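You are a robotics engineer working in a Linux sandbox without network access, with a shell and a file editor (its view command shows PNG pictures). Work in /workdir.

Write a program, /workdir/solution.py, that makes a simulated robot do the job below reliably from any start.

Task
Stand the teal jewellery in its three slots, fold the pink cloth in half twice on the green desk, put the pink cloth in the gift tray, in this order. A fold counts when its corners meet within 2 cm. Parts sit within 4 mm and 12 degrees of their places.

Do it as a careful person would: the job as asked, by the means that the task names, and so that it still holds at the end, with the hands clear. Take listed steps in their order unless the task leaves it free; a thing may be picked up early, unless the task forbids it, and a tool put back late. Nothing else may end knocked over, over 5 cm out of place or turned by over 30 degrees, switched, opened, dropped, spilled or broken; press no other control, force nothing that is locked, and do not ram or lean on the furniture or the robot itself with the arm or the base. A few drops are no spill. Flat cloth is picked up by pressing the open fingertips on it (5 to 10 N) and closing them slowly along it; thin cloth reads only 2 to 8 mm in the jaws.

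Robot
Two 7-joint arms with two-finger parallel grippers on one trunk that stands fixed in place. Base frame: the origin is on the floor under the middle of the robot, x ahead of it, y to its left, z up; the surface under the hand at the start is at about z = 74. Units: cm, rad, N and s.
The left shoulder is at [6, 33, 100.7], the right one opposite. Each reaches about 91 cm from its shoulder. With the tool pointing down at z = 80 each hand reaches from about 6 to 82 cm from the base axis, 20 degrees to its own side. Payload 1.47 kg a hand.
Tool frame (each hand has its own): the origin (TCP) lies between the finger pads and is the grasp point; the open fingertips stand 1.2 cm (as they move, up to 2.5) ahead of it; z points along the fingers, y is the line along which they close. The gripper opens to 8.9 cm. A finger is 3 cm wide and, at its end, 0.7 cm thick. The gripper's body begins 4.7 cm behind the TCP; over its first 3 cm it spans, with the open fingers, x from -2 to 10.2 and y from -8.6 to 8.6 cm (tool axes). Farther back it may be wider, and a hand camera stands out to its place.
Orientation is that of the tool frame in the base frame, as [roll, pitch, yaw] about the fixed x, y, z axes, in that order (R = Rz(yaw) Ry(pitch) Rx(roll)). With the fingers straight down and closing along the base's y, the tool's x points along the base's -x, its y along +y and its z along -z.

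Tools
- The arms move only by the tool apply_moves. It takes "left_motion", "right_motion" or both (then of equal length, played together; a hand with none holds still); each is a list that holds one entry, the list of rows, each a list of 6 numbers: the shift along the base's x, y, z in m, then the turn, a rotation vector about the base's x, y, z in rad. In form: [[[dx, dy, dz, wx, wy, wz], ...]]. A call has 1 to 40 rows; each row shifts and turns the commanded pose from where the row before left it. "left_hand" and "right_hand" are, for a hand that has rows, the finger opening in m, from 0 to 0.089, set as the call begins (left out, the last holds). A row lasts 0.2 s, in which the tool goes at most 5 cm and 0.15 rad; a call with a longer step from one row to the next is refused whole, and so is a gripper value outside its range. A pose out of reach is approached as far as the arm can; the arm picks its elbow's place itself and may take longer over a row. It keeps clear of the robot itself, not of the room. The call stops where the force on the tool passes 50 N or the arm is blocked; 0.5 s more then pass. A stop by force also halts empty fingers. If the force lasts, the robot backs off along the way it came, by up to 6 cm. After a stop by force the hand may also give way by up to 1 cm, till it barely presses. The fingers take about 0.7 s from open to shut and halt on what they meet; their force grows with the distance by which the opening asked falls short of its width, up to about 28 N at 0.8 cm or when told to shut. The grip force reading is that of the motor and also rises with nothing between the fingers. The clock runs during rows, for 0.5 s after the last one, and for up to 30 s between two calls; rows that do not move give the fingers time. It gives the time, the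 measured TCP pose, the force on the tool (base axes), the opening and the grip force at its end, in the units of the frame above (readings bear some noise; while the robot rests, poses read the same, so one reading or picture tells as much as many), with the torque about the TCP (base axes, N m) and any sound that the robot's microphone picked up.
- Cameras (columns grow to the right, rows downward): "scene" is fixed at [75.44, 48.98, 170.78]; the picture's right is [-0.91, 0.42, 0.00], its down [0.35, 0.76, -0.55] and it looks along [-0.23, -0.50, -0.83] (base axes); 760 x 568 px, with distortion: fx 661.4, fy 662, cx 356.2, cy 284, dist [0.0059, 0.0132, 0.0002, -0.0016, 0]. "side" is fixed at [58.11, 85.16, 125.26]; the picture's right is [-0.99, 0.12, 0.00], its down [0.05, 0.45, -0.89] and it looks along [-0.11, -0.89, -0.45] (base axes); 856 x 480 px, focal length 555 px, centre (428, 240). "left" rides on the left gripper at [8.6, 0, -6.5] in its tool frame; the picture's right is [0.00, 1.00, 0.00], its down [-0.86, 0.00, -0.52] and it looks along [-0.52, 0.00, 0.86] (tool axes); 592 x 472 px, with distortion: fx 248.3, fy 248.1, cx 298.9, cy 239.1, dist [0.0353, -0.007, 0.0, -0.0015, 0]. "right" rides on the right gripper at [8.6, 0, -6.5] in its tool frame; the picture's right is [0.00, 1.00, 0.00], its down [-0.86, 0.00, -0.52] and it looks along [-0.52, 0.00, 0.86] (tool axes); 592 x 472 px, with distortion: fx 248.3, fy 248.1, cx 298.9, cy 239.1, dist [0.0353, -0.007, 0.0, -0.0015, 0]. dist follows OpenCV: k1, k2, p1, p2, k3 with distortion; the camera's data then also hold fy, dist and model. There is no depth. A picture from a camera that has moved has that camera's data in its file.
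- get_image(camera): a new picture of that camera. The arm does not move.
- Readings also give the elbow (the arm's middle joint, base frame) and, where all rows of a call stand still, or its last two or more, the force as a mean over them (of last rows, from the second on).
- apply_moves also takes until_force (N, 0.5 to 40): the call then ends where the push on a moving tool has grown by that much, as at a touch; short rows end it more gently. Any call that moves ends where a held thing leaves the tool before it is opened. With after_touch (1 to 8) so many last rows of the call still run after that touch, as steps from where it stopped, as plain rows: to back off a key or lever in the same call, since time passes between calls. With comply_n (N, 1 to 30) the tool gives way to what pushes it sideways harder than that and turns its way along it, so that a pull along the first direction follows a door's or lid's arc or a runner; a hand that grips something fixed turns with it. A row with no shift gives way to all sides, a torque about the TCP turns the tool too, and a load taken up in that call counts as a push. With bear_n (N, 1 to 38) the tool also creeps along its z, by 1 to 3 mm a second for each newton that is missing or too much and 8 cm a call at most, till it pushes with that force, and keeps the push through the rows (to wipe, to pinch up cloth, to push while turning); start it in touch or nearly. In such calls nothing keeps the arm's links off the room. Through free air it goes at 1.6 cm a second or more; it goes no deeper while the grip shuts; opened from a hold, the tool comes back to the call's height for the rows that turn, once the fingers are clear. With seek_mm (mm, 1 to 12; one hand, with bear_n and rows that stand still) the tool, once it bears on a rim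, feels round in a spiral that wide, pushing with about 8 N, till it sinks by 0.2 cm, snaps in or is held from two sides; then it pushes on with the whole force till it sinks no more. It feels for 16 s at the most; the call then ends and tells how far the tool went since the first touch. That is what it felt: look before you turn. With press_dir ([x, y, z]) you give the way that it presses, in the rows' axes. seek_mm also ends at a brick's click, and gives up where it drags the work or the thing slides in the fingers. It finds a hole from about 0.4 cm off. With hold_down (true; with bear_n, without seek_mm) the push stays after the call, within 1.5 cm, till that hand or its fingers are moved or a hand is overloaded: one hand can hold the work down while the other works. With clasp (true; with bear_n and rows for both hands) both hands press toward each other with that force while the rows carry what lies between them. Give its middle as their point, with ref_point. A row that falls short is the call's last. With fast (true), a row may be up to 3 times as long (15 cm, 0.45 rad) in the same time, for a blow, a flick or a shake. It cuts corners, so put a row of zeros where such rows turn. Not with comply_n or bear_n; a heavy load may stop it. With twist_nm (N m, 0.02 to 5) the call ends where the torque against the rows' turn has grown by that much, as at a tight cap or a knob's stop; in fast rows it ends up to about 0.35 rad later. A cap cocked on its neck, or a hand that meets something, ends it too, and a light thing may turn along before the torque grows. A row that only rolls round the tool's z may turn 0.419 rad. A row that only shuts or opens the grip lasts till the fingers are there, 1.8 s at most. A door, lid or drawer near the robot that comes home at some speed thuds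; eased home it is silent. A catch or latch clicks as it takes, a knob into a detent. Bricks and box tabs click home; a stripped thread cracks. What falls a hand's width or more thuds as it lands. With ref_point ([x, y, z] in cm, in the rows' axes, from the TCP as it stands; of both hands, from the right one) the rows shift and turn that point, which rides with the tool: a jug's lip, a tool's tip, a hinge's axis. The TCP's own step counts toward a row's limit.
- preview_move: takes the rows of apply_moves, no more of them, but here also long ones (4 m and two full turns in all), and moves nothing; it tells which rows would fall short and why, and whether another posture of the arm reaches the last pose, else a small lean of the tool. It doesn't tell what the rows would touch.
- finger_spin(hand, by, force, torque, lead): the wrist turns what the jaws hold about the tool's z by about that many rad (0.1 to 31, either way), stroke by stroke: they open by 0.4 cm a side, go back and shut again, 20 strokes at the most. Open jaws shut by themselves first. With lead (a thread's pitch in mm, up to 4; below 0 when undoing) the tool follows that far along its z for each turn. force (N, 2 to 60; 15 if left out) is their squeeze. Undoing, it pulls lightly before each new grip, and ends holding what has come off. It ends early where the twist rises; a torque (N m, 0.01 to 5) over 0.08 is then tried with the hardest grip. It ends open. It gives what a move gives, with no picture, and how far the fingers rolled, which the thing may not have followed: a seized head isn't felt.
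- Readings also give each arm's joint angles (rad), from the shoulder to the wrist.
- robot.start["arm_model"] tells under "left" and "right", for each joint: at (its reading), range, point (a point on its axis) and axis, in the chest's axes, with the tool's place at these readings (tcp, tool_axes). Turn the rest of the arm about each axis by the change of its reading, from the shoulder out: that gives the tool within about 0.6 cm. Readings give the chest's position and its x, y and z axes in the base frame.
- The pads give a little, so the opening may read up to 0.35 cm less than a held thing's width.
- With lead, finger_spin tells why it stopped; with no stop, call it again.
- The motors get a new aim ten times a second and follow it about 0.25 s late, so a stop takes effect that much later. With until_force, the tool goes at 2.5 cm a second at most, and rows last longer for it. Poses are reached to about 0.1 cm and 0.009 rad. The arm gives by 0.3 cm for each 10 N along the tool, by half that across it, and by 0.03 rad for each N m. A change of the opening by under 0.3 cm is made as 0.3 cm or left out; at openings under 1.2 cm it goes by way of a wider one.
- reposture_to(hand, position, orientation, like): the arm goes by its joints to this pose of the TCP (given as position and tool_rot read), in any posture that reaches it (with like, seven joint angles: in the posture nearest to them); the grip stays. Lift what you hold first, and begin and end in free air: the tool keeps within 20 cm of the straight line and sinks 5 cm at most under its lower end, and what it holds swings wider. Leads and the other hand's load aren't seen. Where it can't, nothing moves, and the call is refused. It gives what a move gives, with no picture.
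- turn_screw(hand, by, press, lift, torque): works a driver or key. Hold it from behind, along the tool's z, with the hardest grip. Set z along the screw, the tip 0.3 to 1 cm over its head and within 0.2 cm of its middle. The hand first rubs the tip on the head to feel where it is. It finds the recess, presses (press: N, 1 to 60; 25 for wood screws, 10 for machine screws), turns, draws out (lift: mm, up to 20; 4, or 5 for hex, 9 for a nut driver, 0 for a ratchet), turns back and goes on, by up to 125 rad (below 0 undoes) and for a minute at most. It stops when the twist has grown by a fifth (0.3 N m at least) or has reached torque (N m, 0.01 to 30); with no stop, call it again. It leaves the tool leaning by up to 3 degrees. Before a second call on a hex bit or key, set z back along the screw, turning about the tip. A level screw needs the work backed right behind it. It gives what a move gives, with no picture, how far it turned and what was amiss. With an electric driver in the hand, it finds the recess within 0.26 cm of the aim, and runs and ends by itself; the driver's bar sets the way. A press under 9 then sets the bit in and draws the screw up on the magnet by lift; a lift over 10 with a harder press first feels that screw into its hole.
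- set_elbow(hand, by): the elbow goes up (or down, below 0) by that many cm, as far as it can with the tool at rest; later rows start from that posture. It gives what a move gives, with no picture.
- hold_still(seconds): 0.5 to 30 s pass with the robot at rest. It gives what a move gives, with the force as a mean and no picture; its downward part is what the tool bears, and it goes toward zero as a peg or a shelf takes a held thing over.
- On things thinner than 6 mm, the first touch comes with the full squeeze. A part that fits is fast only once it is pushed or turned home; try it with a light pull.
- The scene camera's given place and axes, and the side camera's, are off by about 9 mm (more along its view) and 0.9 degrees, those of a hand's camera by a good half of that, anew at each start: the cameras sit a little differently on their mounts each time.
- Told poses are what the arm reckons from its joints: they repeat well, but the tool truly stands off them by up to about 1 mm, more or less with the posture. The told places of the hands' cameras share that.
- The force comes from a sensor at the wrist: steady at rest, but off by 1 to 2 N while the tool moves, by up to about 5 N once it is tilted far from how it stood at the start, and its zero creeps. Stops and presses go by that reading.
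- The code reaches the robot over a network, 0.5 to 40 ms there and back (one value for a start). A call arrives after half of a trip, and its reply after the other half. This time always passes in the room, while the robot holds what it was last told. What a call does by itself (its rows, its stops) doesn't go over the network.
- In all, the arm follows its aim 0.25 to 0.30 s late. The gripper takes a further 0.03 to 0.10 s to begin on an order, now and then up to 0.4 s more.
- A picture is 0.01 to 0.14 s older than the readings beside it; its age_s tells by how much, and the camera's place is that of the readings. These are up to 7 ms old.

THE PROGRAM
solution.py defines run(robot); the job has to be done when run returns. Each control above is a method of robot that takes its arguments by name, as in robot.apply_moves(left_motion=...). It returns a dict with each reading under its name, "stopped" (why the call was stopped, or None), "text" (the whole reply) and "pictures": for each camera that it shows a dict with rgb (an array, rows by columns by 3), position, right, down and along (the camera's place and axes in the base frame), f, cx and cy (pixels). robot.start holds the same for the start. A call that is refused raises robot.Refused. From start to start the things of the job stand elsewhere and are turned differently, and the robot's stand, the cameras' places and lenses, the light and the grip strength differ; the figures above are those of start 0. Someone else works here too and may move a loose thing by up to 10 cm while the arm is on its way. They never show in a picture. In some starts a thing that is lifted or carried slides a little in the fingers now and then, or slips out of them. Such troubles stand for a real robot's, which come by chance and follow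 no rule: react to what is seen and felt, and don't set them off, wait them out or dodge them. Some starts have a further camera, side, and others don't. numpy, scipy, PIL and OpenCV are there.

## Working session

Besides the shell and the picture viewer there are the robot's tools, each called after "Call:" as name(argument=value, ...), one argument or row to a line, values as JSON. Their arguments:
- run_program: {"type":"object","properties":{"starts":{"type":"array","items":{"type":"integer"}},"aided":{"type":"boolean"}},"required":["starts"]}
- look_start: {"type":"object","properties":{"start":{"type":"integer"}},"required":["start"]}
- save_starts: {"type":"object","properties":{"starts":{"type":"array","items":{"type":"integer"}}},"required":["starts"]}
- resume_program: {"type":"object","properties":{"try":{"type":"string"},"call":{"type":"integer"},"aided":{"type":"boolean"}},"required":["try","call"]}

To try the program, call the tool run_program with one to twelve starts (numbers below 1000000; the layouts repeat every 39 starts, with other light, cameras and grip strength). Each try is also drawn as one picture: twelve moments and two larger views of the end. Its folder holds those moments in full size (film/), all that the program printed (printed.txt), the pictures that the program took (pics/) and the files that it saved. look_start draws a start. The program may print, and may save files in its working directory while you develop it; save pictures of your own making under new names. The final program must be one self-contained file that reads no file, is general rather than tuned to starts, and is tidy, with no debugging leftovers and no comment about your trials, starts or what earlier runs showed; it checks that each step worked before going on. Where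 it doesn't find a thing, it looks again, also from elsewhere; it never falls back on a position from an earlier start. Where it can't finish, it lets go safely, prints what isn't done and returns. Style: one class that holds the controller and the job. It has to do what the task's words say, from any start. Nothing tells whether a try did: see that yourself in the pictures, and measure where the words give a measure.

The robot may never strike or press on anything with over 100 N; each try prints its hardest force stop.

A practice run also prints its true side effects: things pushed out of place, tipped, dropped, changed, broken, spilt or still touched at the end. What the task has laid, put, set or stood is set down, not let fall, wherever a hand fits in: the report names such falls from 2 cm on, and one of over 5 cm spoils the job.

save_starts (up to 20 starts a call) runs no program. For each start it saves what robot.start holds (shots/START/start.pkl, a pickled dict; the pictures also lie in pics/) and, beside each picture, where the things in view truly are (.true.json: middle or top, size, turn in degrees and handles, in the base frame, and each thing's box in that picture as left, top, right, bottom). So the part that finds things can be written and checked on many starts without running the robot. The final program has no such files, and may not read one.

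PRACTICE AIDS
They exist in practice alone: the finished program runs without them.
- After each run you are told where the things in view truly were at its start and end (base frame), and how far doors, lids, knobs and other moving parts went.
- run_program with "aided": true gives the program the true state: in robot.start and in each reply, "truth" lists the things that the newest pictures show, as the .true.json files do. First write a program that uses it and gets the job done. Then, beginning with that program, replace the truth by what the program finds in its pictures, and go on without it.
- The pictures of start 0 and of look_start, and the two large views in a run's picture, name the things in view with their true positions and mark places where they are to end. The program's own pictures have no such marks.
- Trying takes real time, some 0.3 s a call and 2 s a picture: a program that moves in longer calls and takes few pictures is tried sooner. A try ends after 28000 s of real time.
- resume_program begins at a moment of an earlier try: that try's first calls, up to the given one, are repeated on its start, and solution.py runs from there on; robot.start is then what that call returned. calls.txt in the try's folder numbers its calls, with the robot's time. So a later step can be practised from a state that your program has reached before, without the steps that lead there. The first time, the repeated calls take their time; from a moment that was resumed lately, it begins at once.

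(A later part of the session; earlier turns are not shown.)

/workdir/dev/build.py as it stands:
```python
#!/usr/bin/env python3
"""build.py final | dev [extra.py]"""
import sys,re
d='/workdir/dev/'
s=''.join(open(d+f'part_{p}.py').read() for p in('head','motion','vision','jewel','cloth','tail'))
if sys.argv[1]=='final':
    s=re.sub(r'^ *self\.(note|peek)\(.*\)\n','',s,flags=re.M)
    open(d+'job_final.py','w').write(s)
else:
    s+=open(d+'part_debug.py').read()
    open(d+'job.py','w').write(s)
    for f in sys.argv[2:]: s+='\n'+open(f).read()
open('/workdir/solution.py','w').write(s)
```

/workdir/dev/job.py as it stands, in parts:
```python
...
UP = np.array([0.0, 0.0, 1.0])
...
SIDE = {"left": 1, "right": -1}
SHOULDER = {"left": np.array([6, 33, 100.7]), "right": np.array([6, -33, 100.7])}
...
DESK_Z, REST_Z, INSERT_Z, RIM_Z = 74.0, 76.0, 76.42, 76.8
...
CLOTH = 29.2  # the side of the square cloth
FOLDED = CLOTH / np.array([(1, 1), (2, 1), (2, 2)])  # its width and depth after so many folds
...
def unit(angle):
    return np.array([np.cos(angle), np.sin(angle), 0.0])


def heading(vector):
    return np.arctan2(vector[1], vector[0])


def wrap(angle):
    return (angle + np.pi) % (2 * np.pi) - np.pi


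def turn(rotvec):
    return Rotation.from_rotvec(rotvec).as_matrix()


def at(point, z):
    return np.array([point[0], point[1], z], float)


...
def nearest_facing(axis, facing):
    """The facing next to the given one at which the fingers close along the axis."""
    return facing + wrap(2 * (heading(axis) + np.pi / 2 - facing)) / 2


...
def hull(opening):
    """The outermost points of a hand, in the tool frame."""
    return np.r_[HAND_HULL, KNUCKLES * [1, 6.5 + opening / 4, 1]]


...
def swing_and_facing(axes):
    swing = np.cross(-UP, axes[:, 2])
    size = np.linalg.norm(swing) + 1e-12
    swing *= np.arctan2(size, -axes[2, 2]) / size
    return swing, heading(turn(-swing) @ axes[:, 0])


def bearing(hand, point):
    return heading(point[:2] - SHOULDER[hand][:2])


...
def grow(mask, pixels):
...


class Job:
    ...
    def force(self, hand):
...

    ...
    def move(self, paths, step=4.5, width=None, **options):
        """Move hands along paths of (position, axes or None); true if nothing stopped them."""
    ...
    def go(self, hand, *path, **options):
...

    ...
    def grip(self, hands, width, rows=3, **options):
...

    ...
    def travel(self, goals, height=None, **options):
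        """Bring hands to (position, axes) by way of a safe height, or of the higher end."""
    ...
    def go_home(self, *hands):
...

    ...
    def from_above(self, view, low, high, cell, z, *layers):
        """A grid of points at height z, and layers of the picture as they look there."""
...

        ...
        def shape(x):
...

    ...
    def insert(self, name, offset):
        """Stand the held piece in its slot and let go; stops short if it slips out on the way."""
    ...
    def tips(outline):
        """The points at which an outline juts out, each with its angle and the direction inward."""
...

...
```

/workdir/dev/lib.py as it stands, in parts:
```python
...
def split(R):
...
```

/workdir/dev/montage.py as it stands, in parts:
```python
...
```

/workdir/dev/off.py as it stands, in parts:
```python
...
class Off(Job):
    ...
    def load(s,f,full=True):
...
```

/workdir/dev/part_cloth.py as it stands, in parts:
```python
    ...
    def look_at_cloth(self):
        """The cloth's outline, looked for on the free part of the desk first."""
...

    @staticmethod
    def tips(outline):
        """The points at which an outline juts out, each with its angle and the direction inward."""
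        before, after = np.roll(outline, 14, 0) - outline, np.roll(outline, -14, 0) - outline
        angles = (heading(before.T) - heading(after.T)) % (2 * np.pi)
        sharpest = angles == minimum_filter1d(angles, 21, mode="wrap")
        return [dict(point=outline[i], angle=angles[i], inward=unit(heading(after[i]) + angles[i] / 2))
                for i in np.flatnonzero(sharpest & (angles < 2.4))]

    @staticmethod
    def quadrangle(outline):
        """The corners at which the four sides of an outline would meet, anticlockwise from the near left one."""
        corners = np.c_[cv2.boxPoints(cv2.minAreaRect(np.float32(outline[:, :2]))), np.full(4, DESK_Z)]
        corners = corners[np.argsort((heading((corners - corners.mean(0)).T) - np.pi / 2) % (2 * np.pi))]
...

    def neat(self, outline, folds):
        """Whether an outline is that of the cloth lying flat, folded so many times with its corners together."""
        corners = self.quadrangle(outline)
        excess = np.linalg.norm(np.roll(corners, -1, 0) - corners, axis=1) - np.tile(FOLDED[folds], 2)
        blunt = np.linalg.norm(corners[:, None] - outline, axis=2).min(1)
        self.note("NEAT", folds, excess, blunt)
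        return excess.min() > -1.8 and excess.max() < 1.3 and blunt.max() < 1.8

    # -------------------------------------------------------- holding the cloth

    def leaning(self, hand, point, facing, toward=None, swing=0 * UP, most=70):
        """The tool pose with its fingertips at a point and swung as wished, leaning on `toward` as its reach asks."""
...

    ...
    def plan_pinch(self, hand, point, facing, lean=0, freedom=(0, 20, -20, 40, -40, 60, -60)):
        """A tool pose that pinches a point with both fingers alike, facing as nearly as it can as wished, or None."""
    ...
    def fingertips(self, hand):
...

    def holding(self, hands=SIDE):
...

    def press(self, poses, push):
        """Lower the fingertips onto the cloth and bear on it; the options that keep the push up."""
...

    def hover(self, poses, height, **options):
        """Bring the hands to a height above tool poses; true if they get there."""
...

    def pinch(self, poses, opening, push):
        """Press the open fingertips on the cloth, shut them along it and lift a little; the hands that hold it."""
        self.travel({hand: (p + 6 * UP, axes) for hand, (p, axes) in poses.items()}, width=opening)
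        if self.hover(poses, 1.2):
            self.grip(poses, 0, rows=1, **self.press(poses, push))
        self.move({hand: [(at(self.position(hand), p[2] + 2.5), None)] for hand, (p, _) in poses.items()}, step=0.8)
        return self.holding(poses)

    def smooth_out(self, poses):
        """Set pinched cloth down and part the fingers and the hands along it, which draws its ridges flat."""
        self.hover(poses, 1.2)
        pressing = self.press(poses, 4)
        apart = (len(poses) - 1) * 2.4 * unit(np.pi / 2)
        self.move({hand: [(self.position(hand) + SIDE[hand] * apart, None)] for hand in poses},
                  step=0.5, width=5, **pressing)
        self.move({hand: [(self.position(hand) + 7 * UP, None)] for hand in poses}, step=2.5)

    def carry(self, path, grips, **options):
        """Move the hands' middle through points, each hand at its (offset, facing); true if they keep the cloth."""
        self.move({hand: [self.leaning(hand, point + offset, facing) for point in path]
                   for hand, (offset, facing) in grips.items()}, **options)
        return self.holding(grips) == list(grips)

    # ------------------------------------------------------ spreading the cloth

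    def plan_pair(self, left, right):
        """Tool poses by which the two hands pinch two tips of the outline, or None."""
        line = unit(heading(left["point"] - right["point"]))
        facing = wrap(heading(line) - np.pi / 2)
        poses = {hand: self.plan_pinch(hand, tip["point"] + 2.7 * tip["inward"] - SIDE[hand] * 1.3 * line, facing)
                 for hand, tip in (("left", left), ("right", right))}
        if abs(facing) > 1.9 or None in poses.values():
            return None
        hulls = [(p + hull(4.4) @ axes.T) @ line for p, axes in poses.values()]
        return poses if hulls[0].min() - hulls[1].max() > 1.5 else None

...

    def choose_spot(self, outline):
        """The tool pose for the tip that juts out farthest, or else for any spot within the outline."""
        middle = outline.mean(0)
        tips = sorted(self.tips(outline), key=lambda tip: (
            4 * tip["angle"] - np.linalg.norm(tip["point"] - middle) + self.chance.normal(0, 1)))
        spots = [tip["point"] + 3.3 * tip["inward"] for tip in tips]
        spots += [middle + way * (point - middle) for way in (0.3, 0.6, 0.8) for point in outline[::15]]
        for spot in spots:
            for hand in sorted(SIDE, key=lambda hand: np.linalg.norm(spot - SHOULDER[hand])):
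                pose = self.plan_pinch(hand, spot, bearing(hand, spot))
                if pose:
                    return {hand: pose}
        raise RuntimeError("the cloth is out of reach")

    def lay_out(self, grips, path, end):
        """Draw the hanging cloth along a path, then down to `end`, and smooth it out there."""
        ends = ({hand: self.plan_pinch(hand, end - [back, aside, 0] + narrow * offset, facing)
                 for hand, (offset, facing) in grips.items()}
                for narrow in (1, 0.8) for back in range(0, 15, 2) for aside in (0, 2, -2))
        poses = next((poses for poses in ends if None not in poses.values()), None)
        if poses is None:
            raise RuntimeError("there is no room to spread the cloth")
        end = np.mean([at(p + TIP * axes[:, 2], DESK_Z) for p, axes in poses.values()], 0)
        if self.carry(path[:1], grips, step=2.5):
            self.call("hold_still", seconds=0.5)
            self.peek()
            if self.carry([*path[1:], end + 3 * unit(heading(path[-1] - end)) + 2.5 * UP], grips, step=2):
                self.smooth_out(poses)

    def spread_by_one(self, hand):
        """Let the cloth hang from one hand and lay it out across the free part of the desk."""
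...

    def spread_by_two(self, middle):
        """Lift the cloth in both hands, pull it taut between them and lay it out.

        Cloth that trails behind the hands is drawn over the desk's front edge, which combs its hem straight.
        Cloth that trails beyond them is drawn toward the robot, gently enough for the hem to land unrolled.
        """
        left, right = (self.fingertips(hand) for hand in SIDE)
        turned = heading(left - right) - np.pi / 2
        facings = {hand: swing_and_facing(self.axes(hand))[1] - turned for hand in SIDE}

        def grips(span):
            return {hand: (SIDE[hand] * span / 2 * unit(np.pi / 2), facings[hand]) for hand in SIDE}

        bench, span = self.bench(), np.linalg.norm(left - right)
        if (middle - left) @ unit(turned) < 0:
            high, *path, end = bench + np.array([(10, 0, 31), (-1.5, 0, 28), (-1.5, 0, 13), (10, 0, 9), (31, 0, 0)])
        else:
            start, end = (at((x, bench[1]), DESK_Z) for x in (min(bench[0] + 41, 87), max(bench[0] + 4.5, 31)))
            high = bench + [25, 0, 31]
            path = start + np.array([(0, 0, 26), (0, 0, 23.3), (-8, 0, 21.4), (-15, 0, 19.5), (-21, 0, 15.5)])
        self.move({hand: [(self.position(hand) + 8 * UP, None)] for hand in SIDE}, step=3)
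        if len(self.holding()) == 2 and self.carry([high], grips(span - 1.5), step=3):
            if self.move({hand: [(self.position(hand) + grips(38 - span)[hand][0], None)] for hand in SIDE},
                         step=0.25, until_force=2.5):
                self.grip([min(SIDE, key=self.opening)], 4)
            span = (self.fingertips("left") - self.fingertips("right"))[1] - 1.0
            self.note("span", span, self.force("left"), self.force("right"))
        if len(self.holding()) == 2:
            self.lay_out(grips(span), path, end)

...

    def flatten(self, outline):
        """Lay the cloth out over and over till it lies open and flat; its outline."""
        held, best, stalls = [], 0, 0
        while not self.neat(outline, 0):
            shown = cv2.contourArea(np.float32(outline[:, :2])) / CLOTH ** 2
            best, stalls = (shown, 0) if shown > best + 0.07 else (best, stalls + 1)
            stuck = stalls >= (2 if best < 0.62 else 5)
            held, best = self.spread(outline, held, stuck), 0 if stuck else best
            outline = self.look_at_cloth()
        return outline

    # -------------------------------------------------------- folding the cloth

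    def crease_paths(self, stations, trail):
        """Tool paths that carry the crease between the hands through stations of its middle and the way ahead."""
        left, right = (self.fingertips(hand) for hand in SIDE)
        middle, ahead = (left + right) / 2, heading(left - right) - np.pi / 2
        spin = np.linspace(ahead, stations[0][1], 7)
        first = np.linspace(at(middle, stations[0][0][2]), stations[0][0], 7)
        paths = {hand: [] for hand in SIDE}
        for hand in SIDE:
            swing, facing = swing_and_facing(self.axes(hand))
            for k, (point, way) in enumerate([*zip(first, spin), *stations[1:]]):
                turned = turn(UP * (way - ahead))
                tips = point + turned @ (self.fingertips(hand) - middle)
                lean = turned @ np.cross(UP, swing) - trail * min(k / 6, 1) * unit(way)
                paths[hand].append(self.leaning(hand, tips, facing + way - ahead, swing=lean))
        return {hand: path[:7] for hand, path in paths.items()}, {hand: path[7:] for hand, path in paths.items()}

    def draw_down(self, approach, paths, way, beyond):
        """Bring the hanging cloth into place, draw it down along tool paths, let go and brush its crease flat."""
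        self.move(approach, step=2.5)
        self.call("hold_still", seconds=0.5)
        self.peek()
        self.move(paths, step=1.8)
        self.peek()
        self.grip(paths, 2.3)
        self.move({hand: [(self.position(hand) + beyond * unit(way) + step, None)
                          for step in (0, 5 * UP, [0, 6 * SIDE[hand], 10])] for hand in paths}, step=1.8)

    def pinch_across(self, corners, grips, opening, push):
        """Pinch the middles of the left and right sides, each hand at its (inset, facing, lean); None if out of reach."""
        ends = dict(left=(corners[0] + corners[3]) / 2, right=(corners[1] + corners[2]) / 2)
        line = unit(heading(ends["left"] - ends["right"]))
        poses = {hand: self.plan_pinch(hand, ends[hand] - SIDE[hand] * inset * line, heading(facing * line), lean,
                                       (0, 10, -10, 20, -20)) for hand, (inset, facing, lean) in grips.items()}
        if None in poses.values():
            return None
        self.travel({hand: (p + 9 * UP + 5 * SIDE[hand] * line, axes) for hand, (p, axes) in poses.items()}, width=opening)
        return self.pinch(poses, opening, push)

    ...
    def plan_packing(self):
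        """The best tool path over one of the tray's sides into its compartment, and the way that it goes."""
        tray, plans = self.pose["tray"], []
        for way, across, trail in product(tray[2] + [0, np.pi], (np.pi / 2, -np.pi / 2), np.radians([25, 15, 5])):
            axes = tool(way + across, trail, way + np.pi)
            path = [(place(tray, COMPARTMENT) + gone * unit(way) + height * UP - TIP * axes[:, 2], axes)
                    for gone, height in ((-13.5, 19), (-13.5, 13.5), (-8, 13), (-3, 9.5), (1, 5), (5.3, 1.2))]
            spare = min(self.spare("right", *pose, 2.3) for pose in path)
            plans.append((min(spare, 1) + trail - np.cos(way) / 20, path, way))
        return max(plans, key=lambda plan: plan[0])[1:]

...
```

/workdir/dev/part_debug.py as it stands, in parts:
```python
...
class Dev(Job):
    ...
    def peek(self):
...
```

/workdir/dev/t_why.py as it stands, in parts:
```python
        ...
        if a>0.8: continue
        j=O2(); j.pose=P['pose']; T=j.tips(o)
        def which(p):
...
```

View /workdir/view/a.png

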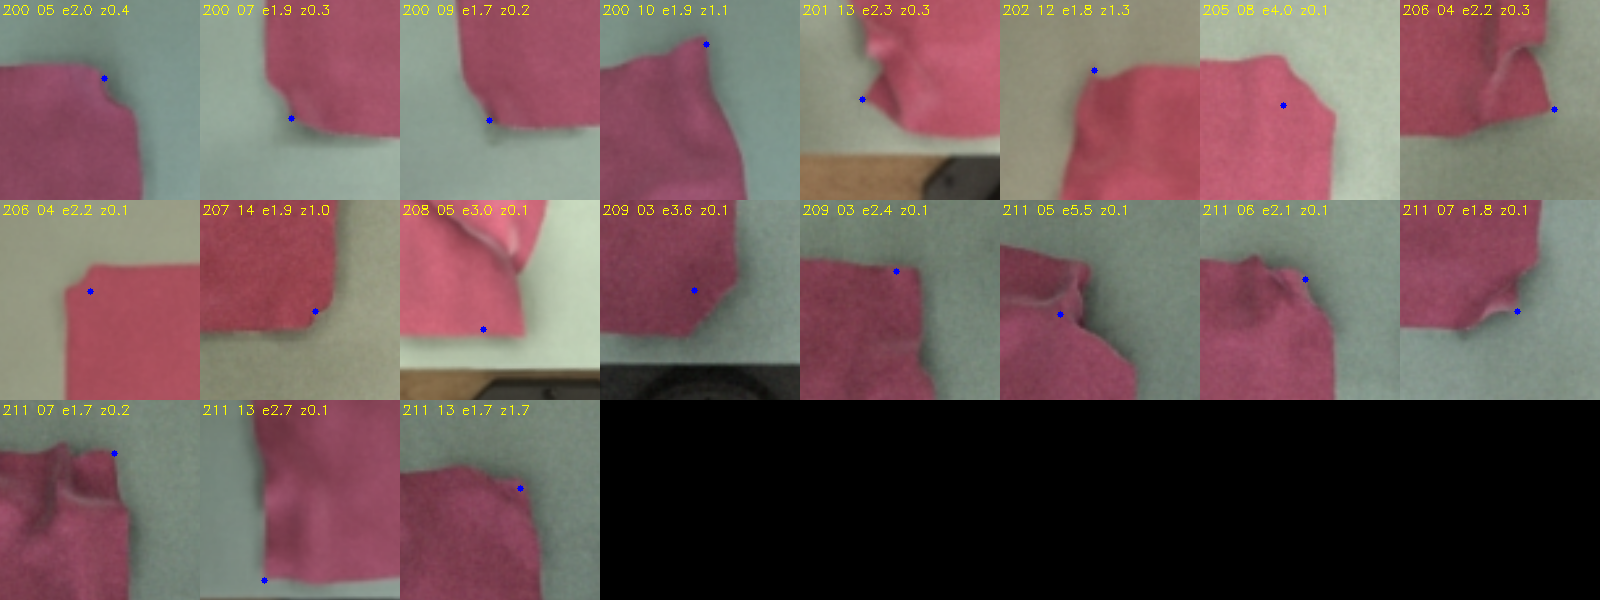

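```bash
cd /workdir/dev; cat > t_feat.py <<'EOF'
import sys; sys.path.insert(0,'/workdir/dev')
from off import *
from scipy.optimize import minimize
class O2(Off):
    def note(s,*a): s.last=a
data=[]
for pat in sys.argv[1:]:
 for d in sorted(glob.glob('/workdir/runs/'+pat+'*')):
    if '059_start207' in d: continue
    for f in sorted(glob.glob(d+'/c*_top.pkl')):
        P=pickle.load(open(f,'rb')); o=P['outline']; C=P['corners']
        if o is None or not len(C) or 'pics' not in P: continue
        a=cv2.contourArea(np.float32(o[:,:2]))/CLOTH**2
        if a>0.85: continue
        j=O2(); V=[j.load(glob.glob(f"{d}/p{n:03d}_*.pkl")[0]) for n in P['pics']]
        low,high=o.min(0)[:2]-4,o.max(0)[:2]+4
        L=[j.from_above(v,low,high,0.2,74.2,'rgb','pink','free') for v in V]
        data.append(dict(f=f,o=o,C=C,a=a,low=low,L=[(l[1].astype(np.uint8),l[2],l[3]) for l in L],pose=P['pose']))
pickle.dump(data,open('/tmp/tips.pkl','wb')); print(len(data))
EOF
python3 t_feat.py 036 037 040 041 059
cat > t_fit.py <<'EOF'
import sys; sys.path.insert(0,'/workdir/dev')
from off import *
from scipy.optimize import minimize
from scipy.stats import rankdata
data=pickle.load(open('/tmp/tips.pkl','rb')); X=[];Y=[]
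def ang(o,i,n):
    b,a=o[(i-n)%len(o)]-o[i],o[(i+n)%len(o)]-o[i]; return (heading(b)-heading(a))%(2*np.pi)
for D in data:
    o,C=D['o'],D['C']; g=np.stack(np.meshgrid(*[np.arange(n)*0.2+l for n,l in zip(D['L'][0][1].shape,D['low'])],indexing='ij'),-1)
    rough=0; cnt=0; dis=(D['L'][0][1]^D['L'][1][1])&D['L'][0][2]&D['L'][1][2]
    for rgb,pink,free in D['L']:
        lum=np.log(cv2.GaussianBlur(rgb[...,0].astype(np.float32),(0,0),1.2)+5); m=grow(pink&free,-3)
        rough=rough+np.hypot(*np.gradient(lum))*m*5; cnt=cnt+m
    for t in Job.tips(o):
        i=np.argmin(np.linalg.norm(o-t['point'],axis=1)); d=np.linalg.norm(C[:,:2]-t['point'][:2],axis=1); r=np.linalg.norm(g-t['point'][:2],axis=2)
        X.append([ang(o,i,14),abs(ang(o,i,14)-1.6),ang(o,i,5),ang(o,i,30),abs(ang(o,i,30)-1.6),abs(ang(o,i,5)-ang(o,i,14)),np.log(rough[r<4.5].sum()/(cnt[r<4.5].sum()+1)+0.01),dis[r<3].sum()*0.04,np.linalg.norm(t['point']-o.mean(0))/10,D['a']])
        Y.append(d.min()<2.5)
X=np.array(X);Y=np.array(Y); names='a14 |a14-1.6| a5 a30 |a30-1.6| |a5-a14| rough dis far area'.split(); print(len(Y),Y.mean())
def auc(s): r=rankdata(s); return (r[Y].mean()-(Y.sum()+1)/2)/(~Y).sum()
for k,n in enumerate(names): print(n,round(auc(X[:,k]),2),end='; ')
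def fit(c):
    A=np.c_[X[:,c],np.ones(len(Y))]; w=minimize(lambda w:np.logaddexp(0,-(2*Y-1)*(A@w)).sum()+0.2*w[:-1]@w[:-1],np.zeros(A.shape[1])).x; print([names[k] for k in c],w.round(2),round(auc(A@w),3))
print()
for c in([1],[0],[2],[0,8],[2,8],[2,3,8],[2,6,8],[2,6,7,8],[0,2,6,7,8,9],list(range(10))): fit(c)
EOF
python3 t_fit.py
```

```text
188
949 0.44362486828240255
a14 0.32; |a14-1.6| 0.39; a5 0.3; a30 0.33; |a30-1.6| 0.42; |a5-a14| 0.47; rough 0.37; dis 0.43; far 0.67; area 0.62; 
['|a14-1.6|'] [-1.75  0.3 ] 0.606
['a14'] [-2.45  4.25] 0.679
['a5'] [-2.18  4.37] 0.699
['a14', 'far'] [-2.08  1.51  1.68] 0.728
['a5', 'far'] [-2.05  1.7   1.94] 0.744
['a5', 'a30', 'far'] [-1.85 -0.94  1.28  3.77] 0.756
['a5', 'rough', 'far'] [-1.98 -0.24  1.55  1.49] 0.747
['a5', 'rough', 'dis', 'far'] [-2.02 -0.13 -0.11  1.46  2.11] 0.752
['a14', 'a5', 'rough', 'dis', 'far', 'area'] [-1.21 -1.43 -0.23 -0.14  1.48 -0.74  3.18] 0.763
['a14', '|a14-1.6|', 'a5', 'a30', '|a30-1.6|', '|a5-a14|', 'rough', 'dis', 'far', 'area'] [-0.05  1.09 -2.57 -1.78  1.28  1.39 -0.39 -0.13  0.9   0.27  5.58] 0.782
```

```bash
cd /workdir/dev; cat > t_fit2.py <<'EOF'
import sys; sys.path.insert(0,'/workdir/dev')
from off import *
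from itertools import combinations
from scipy.optimize import minimize
data=pickle.load(open('/tmp/tips.pkl','rb')); X=[];Y=[];G=[]
def ang(o,i,n):
    b,a=o[(i-n)%len(o)]-o[i],o[(i+n)%len(o)]-o[i]; return (heading(b)-heading(a))%(2*np.pi)
for g,D in enumerate(data):
    o,C=D['o'],D['C']; T=Job.tips(o)
    for t in T:
        i=t['i']=np.argmin(np.linalg.norm(o-t['point'],axis=1)); d=np.linalg.norm(C[:,:2]-t['point'][:2],axis=1); k=np.argsort(d)
        t['k']=k[0] if d[k[0]]<3 and d[k[1]]>4.5 else None; t['f']=np.array([ang(o,i,5),t['angle'],abs(t['angle']-1.6),ang(o,i,30),np.linalg.norm(t['point']-o.mean(0))/10])
    for a,b in combinations(T,2):
        L=np.linalg.norm(a['point']-b['point'])
        if L<7: continue
        st=np.mean(np.linalg.norm(np.linspace(a['point'],b['point'],20)[:,None]-o,axis=2).min(1)<1); arc=0.2*min(abs(a['i']-b['i']),len(o)-abs(a['i']-b['i']))
        X.append([*(a['f']+b['f']),min(L,29)/10,max(L-29.5,0)/10,st,st*min(L,29)/29,max(arc-30,0)/10,D['a']]); G.append(g)
        Y.append(a['k'] is not None and b['k'] is not None and (a['k']-b['k'])%2==1)
X=np.array(X);Y=np.array(Y);G=np.array(G); names='a5 a14 |a14-1.6| a30 far L over st stL arcover area'.split(); print(len(Y),Y.sum(),len(set(G[Y])))
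def top(s): return sum(Y[G==g][np.argmax(s[G==g])] for g in set(G))
print('old',top(X[:,7]-abs(X[:,5]*10+X[:,6]*10-29)/5-X[:,2]/1.5))
def fit(c):
    A=np.c_[X[:,c],np.ones(len(Y))]; w=minimize(lambda w:np.logaddexp(0,-(2*Y-1)*(A@w)).sum()+0.2*w[:-1]@w[:-1],np.zeros(A.shape[1])).x; print([names[k] for k in c],w.round(2),top(A@w))
for c in([2,5,6,7],[0,5,6,7],[0,2,5,6,7],[0,4,5,6,8],[0,4,6,8],[0,4,9,8],[0,2,4,6,8],[0,3,4,6,8,9],[0,4,9],list(range(11))): fit(c)
EOF
python3 t_fit2.py
```

```text
1833 224 120
old 52
['|a14-1.6|', 'L', 'over', 'st'] [-0.87  1.   -4.16  2.15 -4.68] 54
['a5', 'L', 'over', 'st'] [-1.49  1.03 -4.21  2.22  0.88] 58
['a5', '|a14-1.6|', 'L', 'over', 'st'] [-1.52  0.14  1.04 -4.2   2.24  0.88] 58
['a5', 'far', 'L', 'over', 'stL'] [-1.48  1.68 -0.38 -5.08  1.6  -0.06] 67
['a5', 'far', 'over', 'stL'] [-1.49  1.46 -5.47  1.46 -0.17] 62
['a5', 'far', 'arcover', 'stL'] [-1.67  1.94 -4.12  0.15  0.1 ] 72
['a5', '|a14-1.6|', 'far', 'over', 'stL'] [-1.67  0.7   1.54 -5.42  1.57 -0.07] 59
['a5', 'a30', 'far', 'over', 'stL', 'arcover'] [-1.56 -0.63  1.89 -1.4  -0.11 -4.09  2.16] 70
['a5', 'far', 'arcover'] [-1.67  1.98 -4.18  0.09] 71
['a5', 'a14', '|a14-1.6|', 'a30', 'far', 'L', 'over', 'st', 'stL', 'arcover', 'area'] [-1.44 -0.6   0.81 -0.77  1.1  -0.15 -1.38 -1.12  1.27 -4.16  2.65  5.26] 68
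```

```bash
cd /workdir/dev; python3 - <<'EOF'
s=open('part_cloth.py').read()
def sub(a,b,new):
    global s
    i=s.index(a); k=s.index(b,i); s=s[:i]+new+s[k:]
sub("    @staticmethod\n    def tips(","    @staticmethod\n    def quadrangle(",'''    @staticmethod
    def tips(outline):
        """Where an outline juts out, each with the direction inward and how much it looks like a corner of the cloth."""
        def bend(points):
            before, after = (heading((np.roll(outline, by, 0) - outline).T) for by in (points, -points))
            return (before - after) % (2 * np.pi), after

        (angles, onward), (fine, _) = bend(14), bend(5)
        merits = np.linalg.norm(outline - outline.mean(0), axis=1) / 5 - 1.7 * fine
        return [dict(point=outline[i], along=0.2 * i, merit=merits[i], inward=unit(onward[i] + angles[i] / 2))
                for i in np.flatnonzero((angles == minimum_filter1d(angles, 21, mode="wrap")) & (angles < 2.4))]

''')
sub("    def neat(","    # -------------------------------------------------------- holding",'''    def measure(self, outline, folds):
        """How much longer the outline's sides are than with so many folds, and how blunt its corners are."""
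        corners = self.quadrangle(outline)
        excess = np.linalg.norm(np.roll(corners, -1, 0) - corners, axis=1) - np.tile(FOLDED[folds], 2)
        return excess, np.linalg.norm(corners[:, None] - outline, axis=2).min(1)

    def neat(self, outline, folds):
        """Whether an outline is that of the cloth lying flat, folded so many times with its corners together."""
        excess, blunt = self.measure(outline, folds)
        self.note("NEAT", folds, excess, blunt)
        return excess.min() > -1.6 and excess.max() < 1.6 and blunt.max() < (1.25 if folds == 0 else 1.8)

''')
sub("    def smooth_out(","    def carry(",'''    def smooth_out(self, poses, outward):
        """Bear on the cloth and slide each hand's outer finger along it, which draws ridges flat."""
        pressing = self.press(poses, 4)
        drifts = {hand: 2.4 * np.sign(axes[:, 1] @ outward[hand]) * axes[:, 1] for hand, (_, axes) in poses.items()}
        self.move({hand: [(self.position(hand) + at(drift, 0), None)] for hand, drift in drifts.items()},
                  step=0.8, width=5, **pressing)
        self.move({hand: [(self.position(hand) + 7 * UP, None)] for hand in poses}, step=2.5)

''')
i=s.index("    def crease_paths("); k=s.index("    def draw_down("); s=s[:i]+s[k:]
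s=s.replace("    # ------------------------------------------------------ spreading",'''    def pair_paths(self, stations, trail=0):
        """Tool paths that carry both hands as one to the first station (middle, way ahead), and on through the rest."""
        left, right = (self.fingertips(hand) for hand in SIDE)
        middle, ahead = (left + right) / 2, wrap(heading(left - right) - np.pi / 2)
        first = zip(np.linspace(at(middle, stations[0][0][2]), stations[0][0], 7), np.linspace(ahead, stations[0][1], 7))
        stations, paths = [*first, *stations[1:]], {hand: [] for hand in SIDE}
        for hand in SIDE:
            swing, facing = swing_and_facing(self.axes(hand))
            for k, (point, way) in enumerate(stations):
                turned = turn(UP * (way - ahead))
                lean = turned @ np.cross(UP, swing) - trail * min(k / 6, 1) * unit(way)
                tips = point + turned @ (self.fingertips(hand) - middle)
                paths[hand].append(self.leaning(hand, tips, facing + way - ahead, swing=lean))
        return {hand: path[:7] for hand, path in paths.items()}, {hand: path[7:] for hand, path in paths.items()}

    # ------------------------------------------------------ spreading''').replace("crease_paths","pair_paths")
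sub("    def plan_pair(","    def choose_spot(",'''    def plan_pair(self, spots, grips):
        """Poses that pinch two spots with the hands clear of each other, from grips of (outward turn, lean), or None."""
        line = heading(spots["left"] - spots["right"])
        ahead = wrap(line - np.pi / 2)
        if abs(ahead) > 1.9:
            return None
        options = [[(rank, pose) for rank, (outward, lean) in enumerate(np.radians(grips))
                    for pose in [self.plan_pinch(hand, spots[hand], ahead + SIDE[hand] * outward, lean, [0])] if pose]
                   for hand in SIDE]
        across = np.array([unit(line + aside) for aside in np.radians([-60, -30, 0, 30, 60])]).T
        for pair in sorted(product(*options), key=lambda pair: pair[0][0] + pair[1][0]):
            left, right = ((position + hull(4.4) @ axes.T) @ across for _, (position, axes) in pair)
            if (left.min(0) - right.max(0)).max() > 1.8:
                return {hand: pose for hand, (_, pose) in zip(SIDE, pair)}
        return None

    def choose_pair(self, outline, held):
        """The tool poses for the two tips that are most likely the ends of one hem, or None."""
        options, round_trip = [], 0.2 * len(outline)
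        for left, right in permutations(self.tips(outline), 2):
            between = abs(left["along"] - right["along"])
            score = left["merit"] + right["merit"] - 0.4 * max(min(between, round_trip - between) - 30, 0)
            score += 0.8 * (np.cross(left["point"] - right["point"], outline.mean(0) - right["point"])[2] > 0)
            score -= 3 * sum(all(min(np.linalg.norm(tip["point"] - p) for p in places) < 6 for tip in (left, right))
                             for places in held if len(places) == 2)
            options.append((score + self.chance.normal(0, 0.4), left, right))
        grips = [(0, 0), (30, 0), (-30, 0), (60, 0), (90, 0), (-60, 0), (-90, 0), (70, -20), (90, -20)]
        self.V["deep"] = depth = self.chance.choice([3.4, 4.8])
        for score, *pair in sorted(options, key=lambda option: -option[0]):
            poses = self.plan_pair({hand: tip["point"] + depth * tip["inward"] for hand, tip in zip(SIDE, pair)}, grips)
            if poses:
                self.note("pair", score, depth, *(tip["point"][:2] for tip in pair))
                return poses
        return None

    def choose_hem(self, outline):
        """The tool poses that pinch a ridge along one hem of the nearly flat cloth, sparing its corners, or None."""
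        corners = self.quadrangle(outline)
        grips = [(90, 0), (-90, 0), (75, 0), (105, 0), (-75, 0), (-105, 0)]
        for first in self.chance.permutation([1, 2, 3]):
            right, left, left_foot, right_foot = np.roll(corners, -first, 0)
            line = unit(heading(left - right))
            poses = self.plan_pair(dict(left=left - 2.3 * line + 4.9 * unit(heading(left_foot - left)),
                                        right=right + 2.3 * line + 4.9 * unit(heading(right_foot - right))), grips)
            if poses:
                self.note("hem", first)
                return poses
        return None

''')
s=s.replace('''        tips = sorted(self.tips(outline), key=lambda tip: (
            4 * tip["angle"] - np.linalg.norm(tip["point"] - middle) + self.chance.normal(0, 1)))
        spots = [tip["point"] + 3.3 * tip["inward"] for tip in tips]''','''        tips = sorted(self.tips(outline), key=lambda tip: self.chance.normal(0, 0.3) - tip["merit"])
        spots = [tip["point"] + 3.4 * tip["inward"] for tip in tips]''')
s=s.replace('''            if self.carry([*path[1:], end + 3 * unit(heading(path[-1] - end)) + 2.5 * UP], grips, step=2):
                self.smooth_out(poses)''','''            back = unit(heading(path[-1] - end))
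            if self.carry([*path[1:], end + 3 * back + 2.5 * UP], grips, step=2):
                self.hover(poses, 1.2)
                self.smooth_out(poses, {hand: offset - 12 * back for hand, (offset, _) in grips.items()})''')
sub("    def spread_by_two(","    def flatten(",'''    def spread_by_two(self, middle, length):
        """Lift the cloth in both hands, pull it taut between them and lay it out; `length` of it hangs below them.

        Cloth that trails behind the hands is drawn over the desk's front edge, which combs its hem straight.
        Cloth that trails beyond them is drawn toward the robot, gently enough for the hem to land unrolled.
        """
        left, right = (self.fingertips(hand) for hand in SIDE)
        bench, span = self.bench(), np.linalg.norm(left - right)
        if np.cross(left - right, middle - right)[2] > 0:
            high, *path, end = bench + np.array([(10, 0, length + 4), (-1.5, 0, length + 1), (-1.5, 0, 13), (10, 0, 9),
                                                 (length + 4.5, 0, 0)])
        else:
            start, end = (at((x, bench[1]), DESK_Z) for x in (min(bench[0] + 41, 87), max(bench[0] + 4.5, 31)))
            high = bench + [25, 0, 31]
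            path = start + np.array([(0, 0, 26), (0, 0, 23.3), (-8, 0, 21.4), (-15, 0, 19.5), (-21, 0, 15.5)])
        self.move(self.pair_paths([(high, 0)])[0], step=3)
        if len(self.holding()) < 2:
            return
        slack = self.move({hand: [(self.position(hand) + [0, SIDE[hand] * (40 - span) / 2, 0], None)] for hand in SIDE},
                          step=0.25, until_force=2.5)
        span = (self.fingertips("left") - self.fingertips("right"))[1] - 0.8
        self.note("span", span, self.force("left"), self.force("right"))
        if slack or span < 15:
            self.grip([min(SIDE, key=self.opening)], 4)
        if len(self.holding()) == 2:
            self.lay_out({hand: (np.array([0, SIDE[hand] * span / 2, 0]), swing_and_facing(self.axes(hand))[1])
                          for hand in SIDE}, path, end)

    def spread(self, outline, held, stuck):
        """Take the cloth by its likeliest corners, or if stuck by one, and lay it out anew; where it was let go."""
        hem = not stuck and self.shown(outline) > 0.8 and self.chance.random() < 0.6 and self.choose_hem(outline)
        poses = hem or not stuck and self.choose_pair(outline, held) or self.choose_spot(outline)
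        self.go_home(*(hand for hand in SIDE if hand not in poses))
        hands = self.pinch(poses, 4 if hem else 4.6, 8)
        for hand, (position, axes) in poses.items():
            if hand not in hands:
                self.pinch({hand: (position + 0.8 * unit(heading(outline.mean(0) - position)), axes)}, 5, 12)
        if len(self.holding(poses)) == 2:
            self.spread_by_two(outline.mean(0), 22.5 if hem else 26.5)
        if len(self.holding(poses)) == 1:
            self.spread_by_one(*self.holding(poses))
        return [at(self.fingertips(hand), DESK_Z) for hand in poses]

    def mend(self, outline, blunt):
        """Roll out the corners that are turned under, by pressing their arches down and inward."""
        corners = self.quadrangle(outline)
        for corner, lacking in zip(corners, blunt):
            inward = unit(heading(corners.mean(0) - corner))
            for hand in sorted(SIDE, key=lambda hand: np.linalg.norm(corner - SHOULDER[hand])) * int(lacking > 1.1):
                facing = nearest_facing(inward, bearing(hand, corner))
                pose = self.plan_pinch(hand, corner + (lacking + 1.5) * inward, facing)
                if pose:
                    self.go_home(*(other for other in SIDE if other != hand))
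                    path = [(pose[0] - back * inward + height * UP, pose[1])
                            for back, height in ((3, 7), (3, 2.4), (1.8, 1.6), (0.8, 1.1), (0, 0.4))]
                    self.travel({hand: path[0]}, width=0.3)
                    self.go(hand, *path[1:], step=1)
                    self.peek()
                    self.smooth_out({hand: pose}, {hand: -inward})
                    break

    @staticmethod
    def shown(outline):
        return cv2.contourArea(np.float32(outline[:, :2])) / CLOTH ** 2

''')
sub("    def flatten(","    # -------------------------------------------------------- folding",'''    def flatten(self, outline):
        """Lay the cloth out over and over till it lies open and flat; its outline."""
        held, best, stalls, mended = [], 0, 0, False
        while not self.neat(outline, 0):
            shown, (excess, blunt) = self.shown(outline), self.measure(outline, 0)
            mended = not mended and shown > 0.92 and excess.min() > -2.2 and 1.1 < blunt.max() < 2.6
            if mended:
                self.note("mend", blunt)
                self.mend(outline, blunt)
            else:
                best, stalls = (shown, 0) if shown > best + 0.07 else (best, stalls + 1)
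                stuck = stalls >= (3 if best < 0.75 else 7)
                held, best = [self.spread(outline, held, stuck)], 0 if stuck else best
            outline = self.look_at_cloth()
        return outline

''')
s=s.replace('''        self.travel({hand: (p + 6 * UP, axes) for hand, (p, axes) in poses.items()}, width=opening)
        if self.hover(poses, 1.2):''','''        middle = np.mean([p for p, _ in poses.values()], 0)
        wide = {hand: (p + 9 * UP + 4 * (len(poses) - 1) * unit(heading(p - middle)), axes)
                for hand, (p, axes) in poses.items()}
        self.travel(wide, width=opening)
        self.hover(poses, 5)
        if self.hover(poses, 1.2):''')
s=s.replace('''        if None in poses.values():
            return None
        self.travel({hand: (p + 9 * UP + 5 * SIDE[hand] * line, axes) for hand, (p, axes) in poses.items()}, width=opening)
        return self.pinch(poses, opening, push)''','''        return None if None in poses.values() else self.pinch(poses, opening, push)''')
s=s.replace('''                          for step in (0, 5 * UP, [0, 6 * SIDE[hand], 10])] for hand in paths}, step=1.8)''','''                          for step in (0, 5 * UP, [0, 6 * SIDE[hand] * (len(paths) - 1), 12])] for hand in paths}, step=1.8)''')
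s=s.replace("(1, 5), (5.3, 1.2))]","(1, 5), (4.6, 1.2))]")
open('part_cloth.py','w').write(s)
EOF
python3 build.py dev; sed -i 's/T=j.tips(o)/T=j.tips(o); j.V={}/' t_pairs.py; cat > t_pairs.py <<'EOF'
import sys; sys.path.insert(0,'/workdir/dev')
from off import *
class O2(Off):
    def note(s,*a): s.last=a
tot=dict(n=0,pair=0,good=0,hems=0,hemok=0); t0=time.time()
for D in pickle.load(open('/tmp/tips.pkl','rb'))[::2]:
    j=O2(); j.V={}; j.pose=D['pose']; C=D['C']; o=D['o']
    def which(p):
        d=np.linalg.norm(C[:,:2]-p[:2],axis=1); k=np.argsort(d)
        return k[0] if d[k[0]]<3 and d[k[1]]>4.5 else None
    r=j.choose_pair(o,[]); tot['n']+=1; tot['pair']+=bool(r)
    if r:
        ch=[which(p) for p in j.last[3:]]; tot['good']+=None not in ch and (ch[0]-ch[1])%2==1
print(tot,time.time()-t0)
for f in sorted(glob.glob('/workdir/runs/059*/c*_top.pkl')):
    P=pickle.load(open(f,'rb')); j=O2(); j.pose=P['pose']; o=P['outline']
    if o is None or j.shown(o)<0.8: continue
    ok=set()
    for k in range(6):
        if j.choose_hem(o): ok.add(int(j.last[1]))
    print(f[-15:-8],*sorted(ok),end='; ')
EOF
python3 t_pairs.py
```

```text
{'n': 94, 'pair': 93, 'good': np.int64(25), 'hems': 0, 'hemok': 0} 8.412858724594116
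200/c04 2; 200/c05 1 2 3; 200/c06 1 2 3; 200/c07 2; 200/c08 1 2; 200/c09 1 2 3; 200/c10 2 3; 201/c04 1 2; 201/c05 1 2; 201/c13 1 2; 202/c11 1 2 3; 202/c12 1 2; 202/c13 1 2; 203/c04 1 2; 205/c03 1 2 3; 205/c08 1 2 3; 205/c09 1 2 3; 205/c10 1 3; 205/c14 1 2 3; 206/c04 1 3; 206/c05 1 2; 206/c06 1 2; 206/c07 1 3; 207/c14 1 2; 208/c03 2; 208/c04; 208/c05 1 2; 208/c06; 208/c07 1; 208/c08; 208/c09; 209/c03 1 2; 209/c04 1 2; 209/c07 1 2; 209/c08 1 2; 210/c11 2 3; 210/c12 1 2 3; 211/c04 1 2; 211/c05 1 2; 211/c06 2; 211/c07 1 2; 211/c08 1 2; 211/c09 1 2; 211/c10 1 2; 211/c13 1 2; 
```

```bash
cd /workdir; wc -l dev/part_*.py; ls dev | head -80; cat dev/build.py
```

```text
  444 dev/part_cloth.py
   82 dev/part_debug.py
  176 dev/part_head.py
  423 dev/part_jewel.py
  144 dev/part_motion.py
   26 dev/part_tail.py
  242 dev/part_vision.py
 1537 total
__pycache__
arms.pkl
ba022.pkl
build.py
cam.py
colstat.py
crop.py
hang.py
jaws.py
job.py
kin.py
lib.py
m.py
montage.py
off.py
old_cloth_033.py
old_cloth_058.py
old_cloth_060.py
part_cloth.py
part_debug.py
part_head.py
part_jewel.py
part_motion.py
part_tail.py
part_vision.py
reach.py
rows.py
snaps.py
t10.py
t2.py
t3.py
t4.py
t5.py
t6.py
t7.py
t8.py
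t9.py
t_ba.py
t_crop.py
t_feat.py
t_fit.py
t_fit2.py
t_geo.py
t_match.py
t_pack.py
t_pairs.py
t_plan.py
t_tips.py
t_why.py
top.py
tops.py
truth.py
variants.json
vis.py
x1.py
x10.py
x11.py
x12.py
x13.py
x2.py
x3.py
x4.py
x5.py
x6.py
x7.py
x8.py
x9.py
#!/usr/bin/env python3
"""build.py final | dev [extra.py]"""
import sys,re
d='/workdir/dev/'
s=''.join(open(d+f'part_{p}.py').read() for p in('head','motion','vision','jewel','cloth','tail'))
if sys.argv[1]=='final':
    s=re.sub(r'^ *self\.(note|peek)\(.*\)\n','',s,flags=re.M)
    open(d+'job_final.py','w').write(s)
else:
    s+=open(d+'part_debug.py').read()
    open(d+'job.py','w').write(s)
    for f in sys.argv[2:]: s+='\n'+open(f).read()
open('/workdir/solution.py','w').write(s)
```

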